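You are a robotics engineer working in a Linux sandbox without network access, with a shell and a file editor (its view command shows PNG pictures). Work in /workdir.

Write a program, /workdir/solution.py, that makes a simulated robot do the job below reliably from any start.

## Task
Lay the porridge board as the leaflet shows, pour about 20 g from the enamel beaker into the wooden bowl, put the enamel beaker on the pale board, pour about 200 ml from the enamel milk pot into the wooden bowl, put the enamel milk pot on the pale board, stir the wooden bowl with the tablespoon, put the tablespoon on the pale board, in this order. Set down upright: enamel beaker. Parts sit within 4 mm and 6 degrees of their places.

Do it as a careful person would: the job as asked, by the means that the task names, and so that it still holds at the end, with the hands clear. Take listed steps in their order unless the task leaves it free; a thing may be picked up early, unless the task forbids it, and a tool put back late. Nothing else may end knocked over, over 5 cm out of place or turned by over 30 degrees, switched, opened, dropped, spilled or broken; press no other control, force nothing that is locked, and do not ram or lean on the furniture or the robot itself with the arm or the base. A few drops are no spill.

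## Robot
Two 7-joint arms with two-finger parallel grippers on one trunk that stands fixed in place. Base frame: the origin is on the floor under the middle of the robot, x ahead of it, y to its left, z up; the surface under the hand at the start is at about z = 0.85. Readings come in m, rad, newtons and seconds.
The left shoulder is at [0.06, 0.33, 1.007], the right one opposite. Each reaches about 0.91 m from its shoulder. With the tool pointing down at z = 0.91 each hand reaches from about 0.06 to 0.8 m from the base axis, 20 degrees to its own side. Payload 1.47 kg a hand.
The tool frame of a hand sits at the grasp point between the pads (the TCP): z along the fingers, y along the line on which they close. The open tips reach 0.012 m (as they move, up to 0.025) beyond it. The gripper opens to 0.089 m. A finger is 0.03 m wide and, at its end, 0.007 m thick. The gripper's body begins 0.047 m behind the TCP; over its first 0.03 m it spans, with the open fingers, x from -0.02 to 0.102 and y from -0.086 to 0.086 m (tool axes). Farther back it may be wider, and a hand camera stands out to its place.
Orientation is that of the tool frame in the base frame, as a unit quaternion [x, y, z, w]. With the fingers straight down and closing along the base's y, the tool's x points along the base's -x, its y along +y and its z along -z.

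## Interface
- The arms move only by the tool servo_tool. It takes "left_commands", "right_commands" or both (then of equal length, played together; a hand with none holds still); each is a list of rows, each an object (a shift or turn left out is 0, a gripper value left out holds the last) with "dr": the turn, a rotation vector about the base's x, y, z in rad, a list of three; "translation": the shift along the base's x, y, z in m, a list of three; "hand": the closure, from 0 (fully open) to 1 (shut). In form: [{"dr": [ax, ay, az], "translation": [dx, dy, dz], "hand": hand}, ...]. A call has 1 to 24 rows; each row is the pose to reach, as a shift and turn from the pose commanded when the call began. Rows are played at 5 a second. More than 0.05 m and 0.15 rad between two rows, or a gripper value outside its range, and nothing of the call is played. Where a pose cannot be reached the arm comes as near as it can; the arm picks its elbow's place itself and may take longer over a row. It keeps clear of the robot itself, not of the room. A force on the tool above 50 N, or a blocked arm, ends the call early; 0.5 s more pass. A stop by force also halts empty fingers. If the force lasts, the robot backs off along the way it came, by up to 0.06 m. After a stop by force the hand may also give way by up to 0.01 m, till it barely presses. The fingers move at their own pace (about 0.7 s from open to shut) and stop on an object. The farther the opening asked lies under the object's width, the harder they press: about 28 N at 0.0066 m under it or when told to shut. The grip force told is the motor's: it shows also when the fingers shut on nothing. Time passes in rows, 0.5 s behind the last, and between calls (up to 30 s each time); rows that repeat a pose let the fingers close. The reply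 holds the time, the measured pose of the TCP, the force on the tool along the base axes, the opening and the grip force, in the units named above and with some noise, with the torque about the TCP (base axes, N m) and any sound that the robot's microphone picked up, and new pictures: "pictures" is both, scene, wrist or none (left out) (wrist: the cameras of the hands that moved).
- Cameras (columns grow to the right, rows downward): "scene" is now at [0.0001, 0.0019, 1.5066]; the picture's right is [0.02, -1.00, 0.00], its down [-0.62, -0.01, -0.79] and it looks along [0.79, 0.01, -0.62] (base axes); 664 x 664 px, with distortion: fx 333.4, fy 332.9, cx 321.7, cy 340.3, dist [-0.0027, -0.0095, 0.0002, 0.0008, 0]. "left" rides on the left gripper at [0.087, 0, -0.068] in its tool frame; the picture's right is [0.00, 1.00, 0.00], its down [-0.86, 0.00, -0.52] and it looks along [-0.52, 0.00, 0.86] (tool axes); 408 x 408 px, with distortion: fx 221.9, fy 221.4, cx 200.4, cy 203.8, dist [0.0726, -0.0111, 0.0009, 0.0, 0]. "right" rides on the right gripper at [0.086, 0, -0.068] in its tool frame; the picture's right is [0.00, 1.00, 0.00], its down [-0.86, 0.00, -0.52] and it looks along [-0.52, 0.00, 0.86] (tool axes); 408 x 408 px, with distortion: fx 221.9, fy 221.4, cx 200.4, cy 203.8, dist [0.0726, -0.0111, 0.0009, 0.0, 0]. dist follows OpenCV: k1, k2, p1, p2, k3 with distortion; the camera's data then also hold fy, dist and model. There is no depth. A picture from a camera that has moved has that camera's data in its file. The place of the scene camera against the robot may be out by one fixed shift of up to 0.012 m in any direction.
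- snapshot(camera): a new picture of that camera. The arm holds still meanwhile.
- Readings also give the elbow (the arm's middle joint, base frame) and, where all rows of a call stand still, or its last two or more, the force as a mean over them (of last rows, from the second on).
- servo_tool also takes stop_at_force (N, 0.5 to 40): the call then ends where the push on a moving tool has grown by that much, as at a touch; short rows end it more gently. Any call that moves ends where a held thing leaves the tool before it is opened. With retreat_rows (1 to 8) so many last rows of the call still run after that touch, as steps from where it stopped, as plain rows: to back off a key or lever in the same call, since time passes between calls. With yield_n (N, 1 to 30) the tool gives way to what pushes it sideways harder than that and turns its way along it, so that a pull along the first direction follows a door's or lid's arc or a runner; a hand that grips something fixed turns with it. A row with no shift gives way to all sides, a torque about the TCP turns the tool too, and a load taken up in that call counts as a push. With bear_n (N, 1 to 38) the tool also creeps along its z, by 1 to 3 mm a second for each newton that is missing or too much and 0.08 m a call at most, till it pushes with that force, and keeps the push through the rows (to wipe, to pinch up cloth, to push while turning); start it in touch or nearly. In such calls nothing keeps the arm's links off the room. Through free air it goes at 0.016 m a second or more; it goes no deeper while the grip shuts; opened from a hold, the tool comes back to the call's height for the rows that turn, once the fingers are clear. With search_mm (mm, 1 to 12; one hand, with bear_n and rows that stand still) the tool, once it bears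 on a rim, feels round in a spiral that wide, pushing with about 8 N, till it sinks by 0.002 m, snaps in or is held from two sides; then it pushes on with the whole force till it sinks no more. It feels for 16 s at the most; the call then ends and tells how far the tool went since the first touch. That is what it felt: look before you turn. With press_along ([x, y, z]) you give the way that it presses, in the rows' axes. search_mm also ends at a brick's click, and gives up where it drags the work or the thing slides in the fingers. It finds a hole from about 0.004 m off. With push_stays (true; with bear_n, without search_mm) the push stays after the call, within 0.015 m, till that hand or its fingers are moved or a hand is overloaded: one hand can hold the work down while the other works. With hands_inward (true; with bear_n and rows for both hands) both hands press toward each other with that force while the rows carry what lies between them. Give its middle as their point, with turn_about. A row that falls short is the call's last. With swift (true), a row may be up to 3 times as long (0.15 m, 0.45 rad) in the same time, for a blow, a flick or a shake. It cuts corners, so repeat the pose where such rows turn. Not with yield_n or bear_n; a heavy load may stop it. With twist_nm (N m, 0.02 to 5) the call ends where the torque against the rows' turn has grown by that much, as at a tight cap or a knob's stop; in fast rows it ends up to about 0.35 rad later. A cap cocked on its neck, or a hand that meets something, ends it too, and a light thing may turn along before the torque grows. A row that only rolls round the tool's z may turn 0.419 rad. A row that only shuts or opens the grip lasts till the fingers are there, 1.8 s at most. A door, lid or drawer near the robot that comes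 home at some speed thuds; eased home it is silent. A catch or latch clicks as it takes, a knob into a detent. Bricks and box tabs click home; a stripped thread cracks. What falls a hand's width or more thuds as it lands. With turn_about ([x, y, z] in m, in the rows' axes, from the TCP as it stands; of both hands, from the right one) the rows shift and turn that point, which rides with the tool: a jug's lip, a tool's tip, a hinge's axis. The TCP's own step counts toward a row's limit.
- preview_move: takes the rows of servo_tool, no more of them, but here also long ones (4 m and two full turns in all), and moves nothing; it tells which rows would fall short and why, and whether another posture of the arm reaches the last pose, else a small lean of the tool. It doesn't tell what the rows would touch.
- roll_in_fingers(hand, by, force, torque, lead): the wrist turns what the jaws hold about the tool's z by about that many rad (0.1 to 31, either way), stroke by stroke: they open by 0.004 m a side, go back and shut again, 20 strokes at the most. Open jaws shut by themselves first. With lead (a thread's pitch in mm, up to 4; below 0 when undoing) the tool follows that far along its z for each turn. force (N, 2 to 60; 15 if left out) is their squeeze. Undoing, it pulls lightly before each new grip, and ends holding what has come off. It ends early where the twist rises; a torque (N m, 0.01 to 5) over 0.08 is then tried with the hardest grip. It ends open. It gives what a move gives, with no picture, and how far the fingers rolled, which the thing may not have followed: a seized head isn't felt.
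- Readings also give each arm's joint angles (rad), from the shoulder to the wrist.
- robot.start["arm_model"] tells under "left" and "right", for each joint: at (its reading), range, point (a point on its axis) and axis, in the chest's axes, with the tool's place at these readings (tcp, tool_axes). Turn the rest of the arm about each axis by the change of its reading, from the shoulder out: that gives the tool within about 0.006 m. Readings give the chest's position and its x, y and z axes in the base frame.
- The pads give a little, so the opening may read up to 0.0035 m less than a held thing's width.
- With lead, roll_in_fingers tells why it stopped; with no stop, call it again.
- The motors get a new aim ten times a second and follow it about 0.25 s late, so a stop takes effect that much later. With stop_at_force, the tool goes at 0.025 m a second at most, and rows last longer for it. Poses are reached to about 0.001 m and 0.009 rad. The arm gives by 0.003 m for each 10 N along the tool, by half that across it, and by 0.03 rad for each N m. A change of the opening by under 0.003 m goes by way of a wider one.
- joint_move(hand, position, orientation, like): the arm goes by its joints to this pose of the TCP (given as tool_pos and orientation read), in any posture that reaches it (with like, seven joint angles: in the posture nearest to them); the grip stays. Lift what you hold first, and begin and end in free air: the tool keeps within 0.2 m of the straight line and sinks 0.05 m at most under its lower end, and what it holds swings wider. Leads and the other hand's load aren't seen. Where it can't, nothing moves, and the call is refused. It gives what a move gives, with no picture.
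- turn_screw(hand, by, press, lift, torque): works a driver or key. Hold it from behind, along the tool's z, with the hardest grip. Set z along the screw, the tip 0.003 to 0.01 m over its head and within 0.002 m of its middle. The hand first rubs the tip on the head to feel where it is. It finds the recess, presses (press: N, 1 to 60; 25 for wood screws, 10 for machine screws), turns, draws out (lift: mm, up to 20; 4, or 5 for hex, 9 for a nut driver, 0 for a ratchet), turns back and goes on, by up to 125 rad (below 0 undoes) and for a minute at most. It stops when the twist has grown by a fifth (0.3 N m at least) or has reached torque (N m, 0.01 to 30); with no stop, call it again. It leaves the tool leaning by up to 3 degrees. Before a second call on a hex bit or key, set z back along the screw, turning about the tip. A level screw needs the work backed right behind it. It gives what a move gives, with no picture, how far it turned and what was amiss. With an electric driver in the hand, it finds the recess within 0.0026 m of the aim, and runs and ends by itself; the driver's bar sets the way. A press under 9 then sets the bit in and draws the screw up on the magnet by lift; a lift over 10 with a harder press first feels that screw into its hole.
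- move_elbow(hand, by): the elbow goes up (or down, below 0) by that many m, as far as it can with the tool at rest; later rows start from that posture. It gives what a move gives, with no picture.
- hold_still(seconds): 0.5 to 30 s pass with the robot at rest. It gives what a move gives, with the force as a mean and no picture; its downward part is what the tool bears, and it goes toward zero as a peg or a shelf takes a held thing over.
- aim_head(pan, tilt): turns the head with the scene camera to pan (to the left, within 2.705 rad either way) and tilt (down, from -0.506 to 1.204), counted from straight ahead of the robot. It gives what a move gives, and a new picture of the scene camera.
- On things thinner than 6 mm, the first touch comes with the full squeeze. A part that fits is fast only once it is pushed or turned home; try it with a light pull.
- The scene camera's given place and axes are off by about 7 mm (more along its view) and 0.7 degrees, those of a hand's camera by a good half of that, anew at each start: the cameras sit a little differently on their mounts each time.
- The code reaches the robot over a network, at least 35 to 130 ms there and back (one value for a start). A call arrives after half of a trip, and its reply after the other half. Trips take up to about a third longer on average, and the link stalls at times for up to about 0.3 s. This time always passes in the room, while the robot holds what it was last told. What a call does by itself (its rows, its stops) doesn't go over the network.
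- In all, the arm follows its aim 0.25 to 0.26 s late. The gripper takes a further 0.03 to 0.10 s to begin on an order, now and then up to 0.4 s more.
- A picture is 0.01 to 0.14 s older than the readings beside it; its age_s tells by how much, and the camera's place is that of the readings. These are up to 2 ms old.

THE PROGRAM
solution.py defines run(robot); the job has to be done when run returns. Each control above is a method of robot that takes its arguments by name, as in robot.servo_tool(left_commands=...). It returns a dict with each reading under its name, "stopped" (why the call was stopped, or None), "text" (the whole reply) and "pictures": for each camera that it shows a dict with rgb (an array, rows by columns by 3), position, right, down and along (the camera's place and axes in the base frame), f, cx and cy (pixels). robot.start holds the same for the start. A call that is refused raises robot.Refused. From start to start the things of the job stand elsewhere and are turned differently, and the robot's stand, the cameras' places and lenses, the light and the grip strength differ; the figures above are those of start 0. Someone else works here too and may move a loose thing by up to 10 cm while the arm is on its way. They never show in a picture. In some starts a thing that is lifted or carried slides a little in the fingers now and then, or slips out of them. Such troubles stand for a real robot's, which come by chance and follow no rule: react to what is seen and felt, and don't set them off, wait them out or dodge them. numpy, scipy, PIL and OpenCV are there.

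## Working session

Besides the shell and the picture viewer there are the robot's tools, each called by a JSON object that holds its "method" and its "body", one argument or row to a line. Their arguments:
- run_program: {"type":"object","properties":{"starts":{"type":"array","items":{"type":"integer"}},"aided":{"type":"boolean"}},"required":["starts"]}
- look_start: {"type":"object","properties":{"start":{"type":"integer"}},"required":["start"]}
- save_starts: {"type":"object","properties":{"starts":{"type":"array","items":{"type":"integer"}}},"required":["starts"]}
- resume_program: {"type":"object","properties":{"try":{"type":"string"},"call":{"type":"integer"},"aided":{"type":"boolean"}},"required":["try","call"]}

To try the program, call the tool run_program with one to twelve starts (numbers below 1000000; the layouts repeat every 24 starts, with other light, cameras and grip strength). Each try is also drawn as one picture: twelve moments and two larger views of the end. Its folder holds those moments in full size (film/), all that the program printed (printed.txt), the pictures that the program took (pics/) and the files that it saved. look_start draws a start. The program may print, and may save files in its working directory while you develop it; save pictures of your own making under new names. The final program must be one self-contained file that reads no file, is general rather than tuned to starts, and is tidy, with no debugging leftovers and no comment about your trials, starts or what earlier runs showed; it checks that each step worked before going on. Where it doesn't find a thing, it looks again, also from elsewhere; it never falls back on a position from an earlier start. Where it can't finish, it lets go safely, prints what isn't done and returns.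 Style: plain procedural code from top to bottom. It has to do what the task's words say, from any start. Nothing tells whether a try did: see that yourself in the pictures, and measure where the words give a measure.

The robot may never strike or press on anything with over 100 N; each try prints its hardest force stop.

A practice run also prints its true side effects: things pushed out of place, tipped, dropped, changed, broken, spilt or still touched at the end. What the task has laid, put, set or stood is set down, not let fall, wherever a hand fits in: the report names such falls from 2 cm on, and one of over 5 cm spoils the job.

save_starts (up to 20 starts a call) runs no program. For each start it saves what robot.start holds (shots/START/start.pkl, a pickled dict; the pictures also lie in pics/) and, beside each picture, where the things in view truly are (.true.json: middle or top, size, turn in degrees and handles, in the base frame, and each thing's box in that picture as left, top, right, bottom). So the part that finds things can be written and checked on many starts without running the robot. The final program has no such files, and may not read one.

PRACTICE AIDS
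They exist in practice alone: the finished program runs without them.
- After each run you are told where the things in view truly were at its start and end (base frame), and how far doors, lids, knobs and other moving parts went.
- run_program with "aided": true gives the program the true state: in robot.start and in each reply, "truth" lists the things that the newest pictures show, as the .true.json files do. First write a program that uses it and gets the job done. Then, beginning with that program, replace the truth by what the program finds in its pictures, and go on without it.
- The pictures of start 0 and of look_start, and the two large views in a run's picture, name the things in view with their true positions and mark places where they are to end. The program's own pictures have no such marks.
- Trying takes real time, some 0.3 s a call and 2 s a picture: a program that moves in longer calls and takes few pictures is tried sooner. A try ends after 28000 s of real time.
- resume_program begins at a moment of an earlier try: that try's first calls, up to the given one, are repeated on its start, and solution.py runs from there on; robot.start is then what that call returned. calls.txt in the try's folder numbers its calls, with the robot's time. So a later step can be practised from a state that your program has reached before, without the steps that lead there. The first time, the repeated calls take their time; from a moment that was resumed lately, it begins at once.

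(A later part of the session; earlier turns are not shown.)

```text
[513 2740|6226]    rated tablespoon 0.82 [0.6817 0.3002 0.869 ] -105 0
[513 2740|6226] in place? tablespoon True [0.0643 0.0337 0.011 ] | err mm [1.7 1.2 0.5] yaw -105/-105 tilt 0.0/0 | err mm [ 1.  -0.9  0. ] yaw 85/85 tilt 0.0/0
[513 2740|6227] chose left None cost 1.92 room 0.104 arm 0.260 margin 0.67 jerk 0.19 reach 0.413 own 0.15 of 36
[515 2744|6232] chose right None cost 0.13 room 0.096 arm 0.281 margin 0.58 jerk 0.10 reach 0.296 own 0.20 of 41
[517 2747|6236]    picture 168 right 517 look
[517 2747|6236]    rated wooden bowl 0.98 [ 0.4628 -0.0573  0.8885] -5 0
[517 2747|6237] chose right None cost 0.14 room 0.083 arm 0.273 margin 0.52 jerk 0.11 reach 0.294 own 0.25 of 37
[519 2750|6241]    picture 169 right 519 look
[519 2750|6242] chose right None cost 0.61 room 0.072 arm 0.206 margin 0.32 jerk 0.20 reach 0.269 own 0.14 of 35
[521 2753|6247]    picture 170 right 521 look
[521 2753|6247]    rated wooden bowl 0.95 [ 0.4624 -0.0574  0.8885] -5 0
[521 2753|6247] located wooden bowl | err mm [ 0.4 -0.4 -0.5] yaw -5/-92 tilt 0.0/0
[521 2753|6247] in place? wooden bowl True [-0.0404  0.0012  0.007 ] | err mm [ 0.4 -0.4 -0.5] yaw -5/-92 tilt 0.0/0 | err mm [ 1.2 -0.3  0. ] yaw 85/85 tilt 0.0/0
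[521 2753|6248] chose right None cost 1.95 room 0.100 arm 0.207 margin 0.54 jerk 0.09 reach 0.326 own 0.14 of 36
[524 2758|6255]    picture 171 scene 524 keep_track
[524 2758|6255]    there? pale board scene 0.71 0.57
[524 2758|6255]    there? enamel beaker scene 0.53 0.89
wall 6255.196580410004 cpu 178.323346504

start 55: the program ran to its end; ended at 3038 s after 647 calls; force stops 0; side effects: none; picture: runs/019_start55/film.png
truly, at the start (base frame, m): porridge board middle [0.464, 0.02, 0.858], turned -168.0 degrees; wooden bowl middle [0.549, 0.245, 0.882], turned -93.0 degrees; raspberry jar middle [0.687, 0.035, 0.876], turned -136.0 degrees; hazelnut jar middle [0.724, 0.347, 0.887], turned 117.0 degrees; enamel beaker middle [0.699, -0.183, 0.893], turned -10.0 degrees; pale board top [0.738, 0.239, 0.861], turned -91.0 degrees; enamel milk pot middle [0.475, -0.178, 0.9], turned -180.0 degrees; tablespoon middle [0.428, -0.328, 0.859], turned 28.0 degrees
truly, at the end (base frame, m): porridge board middle [0.464, 0.019, 0.858], turned -169.0 degrees; wooden bowl middle [0.503, 0.025, 0.889], turned -85.0 degrees; raspberry jar middle [0.381, -0.04, 0.883], turned -138.0 degrees; hazelnut jar middle [0.366, 0.042, 0.883], turned 129.0 degrees; enamel beaker middle [0.775, 0.235, 0.904], turned 16.0 degrees; pale board top [0.738, 0.239, 0.861], turned -91.0 degrees; enamel milk pot middle [0.734, 0.124, 0.911], turned -119.0 degrees; tablespoon middle [0.695, 0.298, 0.87], turned 74.0 degrees; strawberry middle [0.613, 0.572, 0.889], turned -154.0 degrees
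truly, parts that move: left hot plate heat dial turns from 210 (shut) to 0 (open) degrees: 210 at the start, 210 to 210 on the way, 210 at the end; kitchen scale tare button slides from 0 (shut) to 2 (open) mm: -0 at the start, -0 to -0 on the way, -0 at the end
icture 170 left 527 check_hold
[527 3014|6328] hold tablespoon best -6.0 0.0037 0.56 still 0.52
[527 3014|6328]    width 0.0163 | err mm [0.5 0.7 1.9] yaw 74/74 tilt 0.2/2
[528 3014|6332]    picture 171 scene 528 keep_track
[528 3014|6332]    there? porridge board scene 0.68 0.53
[528 3014|6332]    there? enamel milk pot scene 0.73 1.00
[531 3020|6341]    stopped: servo_tool stopped in row 8 (left hand): the force on the tool changed by as much as was asked; the commanded pose now lies on the row's line, as far along as the tool got
[531 3020|6341] move ended left stopped in row 8 (left hand): the force on the tool changed by as much as was asked; the commanded pose now lies on the row's line, as far along as the tool got 0.021746972652528708 [-0.108  0.634  0.445  1.45  -0.576  1.169  1.801] 
[531 3020|6341] lowered tablespoon -0.0001 [ 0.     -0.0003] True
[533 3023|6346] chose left None cost 0.24 room 0.031 arm 0.235 margin 0.98 jerk 0.19 reach 0.409 own 0.33 of 38
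[535 3026|6350]    picture 172 left 535 look
[535 3026|6350]    rated tablespoon 0.81 [0.6942 0.2917 0.869 ] 74 0
[535 3026|6350] in place? tablespoon True [0.0527 0.0454 0.011 ] | err mm [-0.8 -6.3  0.5] yaw 74/74 tilt 0.0/0 | err mm [ 1.3 -1.3  0. ] yaw -169/-169 tilt 0.0/0
[535 3026|6351] chose left None cost 0.08 room 0.088 arm 0.247 margin 0.71 jerk 0.08 reach 0.335 own 0.26 of 42
[537 3028|6354]    picture 173 left 537 look
[537 3028|6355]    rated wooden bowl 0.97 [0.5033 0.0256 0.8885] -18 0
[537 3028|6356] chose left None cost 0.15 room 0.082 arm 0.259 margin 0.66 jerk 0.14 reach 0.331 own 0.27 of 36
[539 3031|6359]    picture 174 left 539 look
[539 3031|6360] chose left None cost 0.78 room 0.079 arm 0.229 margin 0.56 jerk 0.21 reach 0.355 own 0.15 of 31
[541 3034|6364]    picture 175 left 541 look
[541 3034|6364]    rated wooden bowl 0.96 [0.5034 0.0254 0.8885] -18 0
[541 3034|6364] located wooden bowl | err mm [ 0.4  0.4 -0.5] yaw -18/-85 tilt 0.0/0
[541 3034|6364] in place? wooden bowl True [-0.0393 -0.0003  0.007 ] | err mm [ 0.4  0.4 -0.5] yaw -18/-85 tilt 0.0/0 | err mm [ 0.9 -1.5  0. ] yaw -169/-169 tilt 0.0/0
[541 3034|6364] chose left None cost 1.82 room 0.115 arm 0.265 margin 0.84 jerk 0.02 reach 0.399 own 0.14 of 36
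[544 3038|6370]    picture 176 scene 544 keep_track
[544 3038|6370]    there? porridge board scene 0.67 0.52
[544 3038|6370]    there? pale board scene 0.74 0.60
[544 3038|6370]    there? enamel milk pot scene 0.73 1.00
wall 6370.708723068237 cpu 192.857923923

start 57: the program ran to its end; ended at 2976 s after 809 calls; force stops 0; side effects: none; picture: runs/019_start57/film.png
truly, at the start (base frame, m): porridge board middle [0.481, 0.034, 0.858], turned -98.0 degrees; wooden bowl middle [0.487, 0.294, 0.882], turned -86.0 degrees; raspberry jar middle [0.796, 0.118, 0.887], turned -174.0 degrees; hazelnut jar middle [0.716, 0.123, 0.887], turned 85.0 degrees; enamel beaker middle [0.655, -0.09, 0.893], turned 88.0 degrees; pale board top [0.727, 0.238, 0.861], turned -88.0 degrees; enamel milk pot middle [0.614, -0.228, 0.9], turned -140.0 degrees; tablespoon middle [0.576, -0.371, 0.859], turned 9.0 degrees
truly, at the end (base frame, m): porridge board middle [0.481, 0.034, 0.858], turned -98.0 degrees; wooden bowl middle [0.487, 0.074, 0.889], turned -96.0 degrees; raspberry jar middle [0.509, -0.063, 0.883], turned -118.0 degrees; hazelnut jar middle [0.426, -0.051, 0.883], turned 87.0 degrees; enamel beaker middle [0.768, 0.235, 0.904], turned 172.0 degrees; pale board top [0.727, 0.238, 0.861], turned -88.0 degrees; enamel milk pot middle [0.737, 0.125, 0.911], turned -87.0 degrees; tablespoon middle [0.674, 0.283, 0.87], turned 77.0 degrees; strawberry middle [0.613, 0.572, 0.889], turned -154.0 degrees
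truly, parts that move: left hot plate heat dial turns from 210 (shut) to 0 (open) degrees: 210 at the start, 210 to 210 on the way, 210 at the end
5|6677]    picture 224 scene 640 keep_track
[640 2945|6677]    there? pale board scene 0.72 0.55
[640 2945|6680] chose left tablespoon cost 2.99 room 0.009 arm 0.157 margin 1.34 jerk 0.10 reach 0.586 own 0.43 of 6
[642 2950|6685]    picture 225 left 642 check_hold
[642 2950|6686] hold tablespoon best 10.5 0.0000 0.29 still 0.20
[642 2950|6686]    width 0.0131 | err mm [ 3.  14.6  6.7] yaw 77/77 tilt 0.4/7
[643 2950|6688]    picture 226 scene 643 keep_track
[643 2950|6689]    there? enamel milk pot scene 0.74 1.00
[646 2956|6695]    stopped: servo_tool stopped in row 7 (left hand): the force on the tool changed by as much as was asked; the commanded pose now lies on the row's line, as far along as the tool got
[646 2956|6695] move ended left stopped in row 7 (left hand): the force on the tool changed by as much as was asked; the commanded pose now lies on the row's line, as far along as the tool got 0.02430000778652858 [-0.171  0.588  0.387  1.497 -0.237  1.107  1.625] 
[646 2956|6695] lowered tablespoon 0.0008 [-0.0017  0.0005] True
[648 2960|6699] chose left None cost 0.22 room 0.042 arm 0.242 margin 0.91 jerk 0.16 reach 0.394 own 0.32 of 40
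[650 2963|6703]    picture 227 left 650 look
[650 2963|6704]    rated tablespoon 0.83 [0.6747 0.2835 0.869 ] 78 0
[650 2963|6704] in place? tablespoon True [0.0456 0.0498 0.011 ] | err mm [0.7 0.5 0.5] yaw 78/77 tilt 0.0/0 | err mm [ 0.3  0.6 -0. ] yaw -98/-98 tilt 0.0/0
[650 2963|6704] chose left None cost 0.08 room 0.085 arm 0.249 margin 0.60 jerk 0.09 reach 0.304 own 0.27 of 41
[652 2966|6707]    picture 228 left 652 look
[652 2966|6708]    rated wooden bowl 0.97 [0.487  0.0769 0.8885] -9 0
[652 2966|6709] chose left None cost 0.15 room 0.082 arm 0.266 margin 0.53 jerk 0.13 reach 0.301 own 0.27 of 35
[654 2968|6711]    picture 229 left 654 look
[654 2968|6713] chose left None cost 0.57 room 0.073 arm 0.213 margin 0.33 jerk 0.21 reach 0.276 own 0.14 of 33
[656 2972|6717]    picture 230 left 656 look
[656 2972|6717]    rated wooden bowl 0.95 [0.487  0.0767 0.8885] -9 0
[656 2972|6717] located wooden bowl | err mm [ 0.   2.7 -0.5] yaw -9/-96 tilt 0.0/0
[656 2972|6717] in place? wooden bowl True [-0.0424 -0.0007  0.007 ] | err mm [ 0.   2.7 -0.5] yaw -9/-96 tilt 0.0/0 | err mm [ 0.6  0.7 -0. ] yaw -98/-98 tilt 0.0/0
[656 2972|6718] chose left None cost 1.98 room 0.101 arm 0.223 margin 0.48 jerk 0.09 reach 0.300 own 0.14 of 36
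[659 2976|6724]    picture 231 scene 659 keep_track
wall 6724.6199407577515 cpu 259.920426421

start 63: the program ran to its end; ended at 3715 s after 800 calls; force stops 0; side effects: none; picture: runs/019_start63/film.png
truly, at the start (base frame, m): porridge board middle [0.466, 0.086, 0.858], turned -91.0 degrees; wooden bowl middle [0.512, 0.349, 0.882], turned -105.0 degrees; raspberry jar middle [0.774, 0.245, 0.887], turned -129.0 degrees; hazelnut jar middle [0.679, 0.168, 0.887], turned -74.0 degrees; enamel beaker middle [0.651, -0.156, 0.893], turned 21.0 degrees; pale board top [0.718, 0.295, 0.861], turned -91.0 degrees; enamel milk pot middle [0.495, -0.173, 0.9], turned -10.0 degrees; tablespoon middle [0.622, -0.286, 0.859], turned -2.0 degrees
truly, at the end (base frame, m): porridge board middle [0.466, 0.086, 0.858], turned -91.0 degrees; wooden bowl middle [0.468, 0.125, 0.889], turned -107.0 degrees; raspberry jar middle [0.507, -0.007, 0.883], turned -174.0 degrees; hazelnut jar middle [0.422, -0.005, 0.883], turned -60.0 degrees; enamel beaker middle [0.757, 0.293, 0.904], turned 78.0 degrees; pale board top [0.718, 0.295, 0.861], turned -91.0 degrees; enamel milk pot middle [0.721, 0.175, 0.911], turned -92.0 degrees; tablespoon middle [0.622, -0.286, 0.859], turned -2.0 degrees; trivet middle [0.605, -0.475, 0.859], turned -86.0 degrees
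truly, parts that move: left hot plate heat dial turns from 210 (shut) to 0 (open) degrees: 210 at the start, 210 to 210 on the way, 210 at the end; right hot plate heat dial turns from 210 (shut) to 0 (open) degrees: 210 at the start, 210 to 210 on the way, 210 at the end
   rated tablespoon 0.71 [ 0.751  -0.0166  0.858 ] 88 0
[588 3676|6884] located tablespoon | err mm [129.  269.4   0.5] yaw 88/-2 tilt 0.0/0
[588 3676|6885] chose left None cost 1.90 room 0.090 arm 0.153 margin 1.05 jerk 0.09 reach 0.493 own 0.25 of 36
[591 3684|6891]    picture 192 scene 591 keep_track
[591 3684|6892]    there? enamel milk pot scene 0.67 1.00
[591 3684|6892]    there? tablespoon scene 0.54 1.00
[591 3684|6896] chose left tablespoon cost 4.03 room 0.012 arm 0.151 margin 0.13 jerk 0.19 reach 0.598 own 0.20 of 1
[591 3684|6899] chose left tablespoon cost 3.26 room 0.013 arm 0.176 margin 0.08 jerk 0.17 reach 0.532 own 0.21 of 80
[591 3684|6904] chose left tablespoon cost 3.88 room 0.012 arm 0.157 margin 0.13 jerk 0.17 reach 0.562 own 0.19 of 3
[591 3684|6907] chose left tablespoon cost 3.26 room 0.013 arm 0.185 margin 0.16 jerk 0.18 reach 0.564 own 0.21 of 18
[591 3684|6909] chose left tablespoon cost 2.76 room 0.013 arm 0.185 margin 0.32 jerk 0.16 reach 0.564 own 0.21 of 80
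[591 3684|6915] chose left tablespoon cost 3.94 room 0.012 arm 0.192 margin 0.16 jerk 0.16 reach 0.544 own 0.20 of 28
[591 3684|6917] chose left tablespoon cost 2.45 room 0.013 arm 0.184 margin 0.35 jerk 0.22 reach 0.532 own 0.21 of 79
[591 3684|6920] chose left tablespoon cost 2.31 room 0.013 arm 0.186 margin 0.50 jerk 0.26 reach 0.532 own 0.21 of 79
[591 3684|6920] chose left None cost 0.79 room 0.046 arm 0.148 margin 0.78 jerk 0.28 reach 0.468 own 0.20 of 19
[593 3705|6924]    picture 193 left 593 look
[593 3705|6924]    rated tablespoon 0.75 [ 0.7534 -0.008   0.858 ] 91 0
[593 3705|6925] chose left None cost 1.36 room 0.040 arm 0.120 margin 1.14 jerk 0.08 reach 0.438 own 0.39 of 12
[595 3706|6927]    picture 194 left 595 look
[595 3706|6927] chose left None cost 0.12 room 0.046 arm 0.127 margin 1.17 jerk 0.27 reach 0.503 own 0.34 of 20
[597 3709|6930]    picture 195 left 597 look
[597 3709|6930]    rated tablespoon 0.71 [ 0.7543 -0.0085  0.858 ] 91 0
[597 3709|6930]    there? tablespoon left 0.70 1.00
[597 3709|6930] located tablespoon | err mm [132.3 277.5   0.5] yaw 91/-2 tilt 0.0/0
Stopped: the tablespoon could not be taken.
[597 3709|6930] recover the tablespoon could not be taken
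[597 3709|6931] chose left None cost 1.90 room 0.107 arm 0.182 margin 1.09 jerk 0.09 reach 0.522 own 0.26 of 36
Not done: stir the wooden bowl.
Not done: put the tablespoon on the pale board.
Not done: check that everything is still in its place.
wall 6935.403920650482 cpu 353.876364007
```

```bash
cd /workdir && python /tmp/sm.py runs/019_* 2>&1 | cut -c1-420 | head -70
```

```text
Traceback (most recent call last):
  File "/tmp/sm.py", line 4, in <module>
    for l in open(f'/workdir/runs/{run}/printed.txt'):
             ~~~~^^^^^^^^^^^^^^^^^^^^^^^^^^^^^^^^^^^^
FileNotFoundError: [Errno 2] No such file or directory: '/workdir/runs/runs/019_start25/printed.txt'
```

```bash
cd /workdir && cat dev/p1_head.py dev/p2_motion.py dev/dbg.py
```

```text
"""Lay the porridge board, pour from the beaker and the milk pot, stir, and clear the tools away."""
from functools import partial

import cv2
import numpy as np
from scipy.spatial.transform import Rotation

TABLE = 0.85
UP = np.array([0.0, 0.0, 1.0])
HANDS = ("left", "right")
SIDE = {"left": 1.0, "right": -1.0}
OPEN = 0.089
CAMERA = (0.087, 0.0, -0.068)
GRAM = 0.00981
# Joint angles with the elbow up and the hand high beside the work, out of the head camera's view.
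RESTING = np.array([-0.45, -0.9, 0.0, 2.2, 0.0, 1.5, -0.45])

BOARD, PALE = "porridge board", "pale board"
BOWL, BEAKER, POT, SPOON = "wooden bowl", "enamel beaker", "enamel milk pot", "tablespoon"
RASPBERRY, HAZELNUT = "raspberry jar", "hazelnut jar"
JARS = (RASPBERRY, HAZELNUT)
NAMES = (BOARD, PALE, BOWL, POT, RASPBERRY, HAZELNUT, BEAKER, SPOON)

# Length, width, thickness and corner radius of the two boards.
SLAB = {BOARD: (0.28, 0.19, 0.016, 0.019), PALE: (0.32, 0.15, 0.011, 0.01)}
# The leaflet's parts in their order, each with the middle of its recess in the board's frame.
RECESS = {BOWL: (-0.04, 0.0, 0.007), RASPBERRY: (0.092, 0.042, 0.007), HAZELNUT: (0.092, -0.042, 0.007)}
# Outer wall of each round thing as (radius, height), from the foot to the top.
JAR_WALL = ((0.022, 0.0), (0.024, 0.003), (0.024, 0.034), (0.0225, 0.052))
WALL = {
    BOWL: ((0.038, 0.0), (0.051, 0.01), (0.063, 0.025), (0.0717, 0.04), (0.076, 0.055), (0.0757, 0.063)),
    BEAKER: ((0.0228, 0.0), (0.027, 0.08), (0.0283, 0.0845)),
    POT: ((0.046, 0.0), (0.051, 0.006), (0.052, 0.094), (0.055, 0.0985)),
    RASPBERRY: JAR_WALL,
    HAZELNUT: JAR_WALL,
}

WORKTOP = ((0.22, -0.55), (0.84, 0.55))
# Likeness in the pictures from which a thing may be there (more for a lying jar), and from which it surely is.
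LIKE_ENOUGH, LIKE_LYING = 0.55, 0.63
SURE = {name: 0.65 if name == SPOON else 0.72 for name in NAMES}
# Likeness in the head's picture under which a thing may have left its place.
LIKE_STILL = {name: 0.4 if name in (BEAKER, SPOON) else 0.8 if name == BOARD else 0.6 for name in NAMES}

state = {}
things = {}


class Trouble(Exception):
    """A step cannot be finished."""


class Slipped(Trouble):
    """A held thing is lost or cannot go on; it may be taken afresh."""


# ---------------------------------------------------------------- geometry


def shift(x, y=None, z=None):
    """Pose of a pure shift, from a vector or from three numbers."""
    pose = np.eye(4)
    pose[:3, 3] = x if y is None else (x, y, z)
    return pose


def turn(x, y=None, z=None):
    """Pose of a pure turn, from a rotation vector or from its three parts."""
    pose = np.eye(4)
    pose[:3, :3] = cv2.Rodrigues(np.array(x if y is None else (x, y, z), float))[0]
    return pose


def turn_between(a, b):
    """Rotation vectors, in the base frame, that take poses a to poses b."""
    matrix = b[..., :3, :3] @ np.swapaxes(a[..., :3, :3], -1, -2)
    return Rotation.from_matrix(matrix.reshape(-1, 3, 3)).as_rotvec().reshape(matrix.shape[:-1])


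def moved(pose, points):
    return np.asarray(points) @ np.swapaxes(pose[..., :3, :3], -1, -2) + pose[..., None, :3, 3]


def standing(x, y, z, yaw=0.0):
    return shift(x, y, z) @ turn(0, 0, yaw)


def yaw_of(pose):
    return np.arctan2(pose[1, 0], pose[0, 0])


def tilt_of(pose):
    return np.arccos(np.clip(pose[2, 2], -1, 1))


def apart(a, b):
    return np.linalg.norm(a[:2, 3] - b[:2, 3])


def misfit(a, b):
    """Distance between poses, a radian counting for 0.1 m."""
    return np.linalg.norm((a - b)[..., :3, 3], axis=-1) + 0.1 * np.linalg.norm(turn_between(a, b), axis=-1)


def pointing(yaw, lean=0.0):
    """Tool turned down, its camera toward yaw and its fingers leaning that way."""
    return turn(0, 0, yaw) @ turn(0, -lean, 0) @ turn(np.pi, 0, 0)


def degrees(*values):
    return np.radians(np.hstack(values))


def ring(radius, z, count=48):
    angle = np.arange(count) * 2 * np.pi / count
    return np.c_[radius * np.cos(angle), radius * np.sin(angle), np.full(count, z)]


def between(ways, step, swing):
    """Poses along each way (ways: n x waypoints x 4 x 4), without its first, and the leg of each."""
    poses, legs = [], []
    for leg in range(ways.shape[1] - 1):
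        a, b = ways[:, leg], ways[:, leg + 1]
        line, twist = b[:, :3, 3] - a[:, :3, 3], turn_between(a, b)
        length = max(np.linalg.norm(line, axis=1).max() / step, np.linalg.norm(twist, axis=1).max() / swing)
        count = max(1, int(np.ceil(length)))
        for part in np.arange(1, count + 1) / count:
            pose = a.copy()
            pose[:, :3, :3] = Rotation.from_rotvec(twist * part).as_matrix() @ a[:, :3, :3]
            pose[:, :3, 3] += line * part
            poses.append(pose)
            legs.append(leg)
    return np.stack(poses, 1), np.array(legs)


# ---------------------------------------------------------------- readings and moves


def call(control, **arguments):
    state["reading"] = getattr(state["robot"], control)(**arguments)
    return state["reading"]


def read(hand, what):
    return np.array(state["reading"][f"{hand}_{what}"])


def other(hand):
    return HANDS[hand == "left"]


def tool(hand):
    pose = shift(read(hand, "tool_pos"))
    pose[:3, :3] = Rotation.from_quat(read(hand, "orientation")).as_matrix()
    return pose


def closure(width):
    return float(np.clip(1 - width / OPEN, 0, 1))


def rows_through(hand, poses):
    begin = tool(hand)
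    return [{"translation": (pose - begin)[:3, 3].tolist(), "dr": turn_between(begin, pose).tolist()} for pose in poses]


def can_follow(hand, poses):
    """Whether the robot itself expects to get through the poses."""
    rows = rows_through(hand, poses[::-1 - len(poses) // 24][::-1])
    reply = state["robot"].preview_move(**{f"{hand}_commands": rows})
    debug("   preview", reply["text"][:200]) if f"{hand} hand would fall short" in reply else None
    return f"{hand} hand would fall short" not in reply


def move(hand, way, step=0.04, swing=0.13, width=None, **options):
    """Lead the tool through the poses of way; tell whether it came to the last one."""
    poses = between(np.array([[tool(hand), *way]]), step, swing)[0][0]
    for first in range(0, len(poses), 24):
        part = poses[first:first + 24]
        rows = rows_through(hand, part)
        if width is not None:
            rows[0]["hand"] = closure(width)
        reply = call("servo_tool", **{f"{hand}_commands": rows}, **options)
        if reply["stopped"] or misfit(tool(hand), part[-1]) > 0.009:
            debug("move ended", hand, reply["stopped"], misfit(tool(hand), part[-1]), read(hand, "joint angles"), "" if reply["stopped"] else [l for l in reply["text"].split("\n") if "short" in l or "near" in l])
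            return False
    return True


def set_fingers(hand, width):
    call("servo_tool", **{f"{hand}_commands": [{"hand": closure(width)}] * 2})
    return float(read(hand, "width"))


def weigh(hand, seconds):
    """Grams that hang on the tool, as a mean over so many seconds."""
    count = int(np.ceil(seconds / 30))
    forces = [call("hold_still", seconds=seconds / count)[f"{hand}_mean force"][2] for _ in range(count)]
    return -float(np.mean(forces)) / GRAM


# ---------------------------------------------------------------- arm model


def chain(hand, joints):
    """Tool poses, and a point on and the direction of each joint's axis, for n x 7 joint angles."""
    model = state["arms"][hand]
    link = np.tile(state["chest"], (len(joints), 1, 1))
    points, axes = [], []
    for index in range(7):
        point, axis = np.array(model["point"][index]), np.array(model["axis"][index])
        axis /= np.linalg.norm(axis)
        points.append(link[:, :3, :3] @ point + link[:, :3, 3])
        axes.append(link[:, :3, :3] @ axis)
        cross = np.cross(np.eye(3), axis)
        angle = (joints[:, index] - model["at"][index])[:, None, None]
        joint = np.tile(np.eye(4), (len(joints), 1, 1))
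        joint[:, :3, :3] += np.sin(angle) * cross + (1 - np.cos(angle)) * (cross @ cross)
        joint[:, :3, 3] = point - joint[:, :3, :3] @ point
        link = link @ joint
    end = shift(model["tcp"])
    end[:3, :3] = np.transpose(model["tool_axes"])
    return link @ end, np.stack(points, 1), np.stack(axes, 1)


def follow(hand, joints, poses):
    """Joint angles, misses and joint places as the arm follows n x k poses with the least joint motion."""
    low, high = np.transpose(state["arms"][hand]["range"])
    joints = np.tile(joints, (len(poses), 1))
    trail, misses, places = [], [], []
    for goal in np.swapaxes(poses, 0, 1):
        for attempt in range(4):
            pose, points, axes = chain(hand, joints)
            twist = 0.5 * np.cross(pose[:, :3, :3], goal[:, :3, :3], axis=1).sum(2)
            error = np.c_[goal[:, :3, 3] - pose[:, :3, 3], 0.3 * twist]
            if attempt < 3:
                lever = np.concatenate([np.cross(axes, pose[:, None, :3, 3] - points), 0.3 * axes], 2)
                normal = np.swapaxes(lever, 1, 2) @ lever + 1e-4 * np.eye(6)
                change = (lever @ np.linalg.solve(normal, error[..., None]))[..., 0]
                joints = np.clip(joints + np.clip(change, -0.3, 0.3), low, high)
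        trail.append(joints)
        misses.append(np.linalg.norm(error, axis=1))
        places.append(points)
    return np.stack(trail, 1), np.stack(misses, 1), np.stack(places, 1)


import pickle, time, sys, copy, traceback
np.set_printoptions(precision=4, suppress=True, linewidth=170)
PICS = []; T0 = time.time(); CALLS = [0]; TAG = [""]; SAVES = {}; LOG = []; TRUTH = {}
def debug(*a):
    if a and a[0] == "STEP": TAG[0] = a[1]; checkpoint()
    print("[%d %.0f|%.0f]" % (CALLS[0], state["reading"].get("time", 0), time.time() - T0), *a)
def checkpoint():
    SAVES[CALLS[0]] = copy.deepcopy(({k: v for k, v in state.items() if k not in ("robot", "reading")}, dict(things)))
def true_pose(t):
    n = t["name"]; yaw = np.radians(t["yaw"])
    if n == PALE: return standing(*t.get("top", t.get("centre"))[:2], TABLE, yaw)
    c = np.array(t["centre"]); T = standing(c[0], c[1], c[2] - t["size"][2] / 2, yaw)
    return T @ shift(-0.02, 0, 0) if n == POT else T
_call = call
def call(control, **arguments):
    CALLS[0] += 1
    r = _call(control, **arguments)
    LOG.append((CALLS[0], control, {k: v for k, v in r.items() if k not in ("pictures", "text", "truth", "arm_model")}))
    if r.get("stopped"): debug("   stopped:", control, r["stopped"])
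    return r
def take_picture(camera):
    CALLS[0] += 1
    r = state["robot"].snapshot(camera=camera)
    if not PICS: print(list(r.keys()))
    raw = r["pictures"][camera]
    p = dict(raw); p.update(cam=camera, tag="%d %s" % (CALLS[0], sys._getframe(1).f_code.co_name), call=CALLS[0], truth=r.get("truth"), tool={h: tool(h) for h in HANDS},
        width={h: float(read(h, "width")) for h in HANDS}, joints={h: read(h, "joint angles") for h in HANDS}, time=state["reading"]["time"],
        things=dict(things), errors=dict(state["errors"]), held=state["held"], hand=state["hand"], grip=state.get("grip"), surroundings=state["surroundings"])
    p["rgb"] = cv2.imencode(".png", raw["rgb"])[1]
    PICS.append(p); checkpoint()
    for t in p["truth"] or ():
        if t["name"] in NAMES and "centre" in t: TRUTH[t["name"]] = t
    debug("   picture", len(PICS) - 1, camera, p["tag"])
    return develop(raw, camera)
def versus(name, pose=None):
    if name not in TRUTH: return ""
    t = TRUTH[name]; pose = things[name] if pose is None else pose
    c = moved(pose, [{POT: (0.02, 0, 0.05), SPOON: (0, 0, 0.0095), BOARD: (0, 0, 0.008), PALE: (0, 0, 0.0055)}.get(name, (0, 0, t["size"][2] / 2))])[0]
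    return "| err mm %s yaw %.0f/%.0f tilt %.1f/%.0f" % (np.round(1000 * (c - t["centre"]), 1), np.degrees(yaw_of(pose)), t["yaw"], np.degrees(tilt_of(pose)), t["tilt"])
def debug_all():
    for n in things: debug("   ", n, things[n][:3, 3], versus(n))
def debug_hold(name, pose, old, fitted, score, picture):
    was = pose @ old
    debug("hold", name, "score %.2f" % score, "width %.4f" % read(state["hand"], "width"), "moved mm", np.round(1000 * (middle(name, fitted) - middle(name, was)), 1),
          "deg", np.round(np.degrees(turn_between(was, fitted)), 1), versus(name, fitted))
def setup(robot):
    arms = robot.start.get("arm_model") or pickle.load(open("/workdir/shots/0/start.pkl", "rb"))["arm_model"]
    state.update(robot=robot, reading=robot.start, arms=arms, chest=shift(robot.start["chest position"]))
def restore(robot, run, number):
    saves = pickle.load(open(f"/workdir/runs/{run}/saves.pkl", "rb"))
    s, t = saves[max(k for k in saves if k <= number)]
    state.update(s); things.clear(); things.update(t); state.update(robot=robot, reading=robot.start); CALLS[0] = number
def dump():
    pickle.dump((LOG, PICS), open("log.pkl", "wb")); pickle.dump(SAVES, open("saves.pkl", "wb"))
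SIGNS = []
def debug_signs(signs): SIGNS[:] = signs
_run = run
def main(robot): _run(robot)
def run(robot):
    try: main(robot)
    except Exception: traceback.print_exc(file=sys.stdout)
    finally: dump(); print("wall", time.time() - T0, "cpu", time.process_time())

def debug_fit(*a): pass
```

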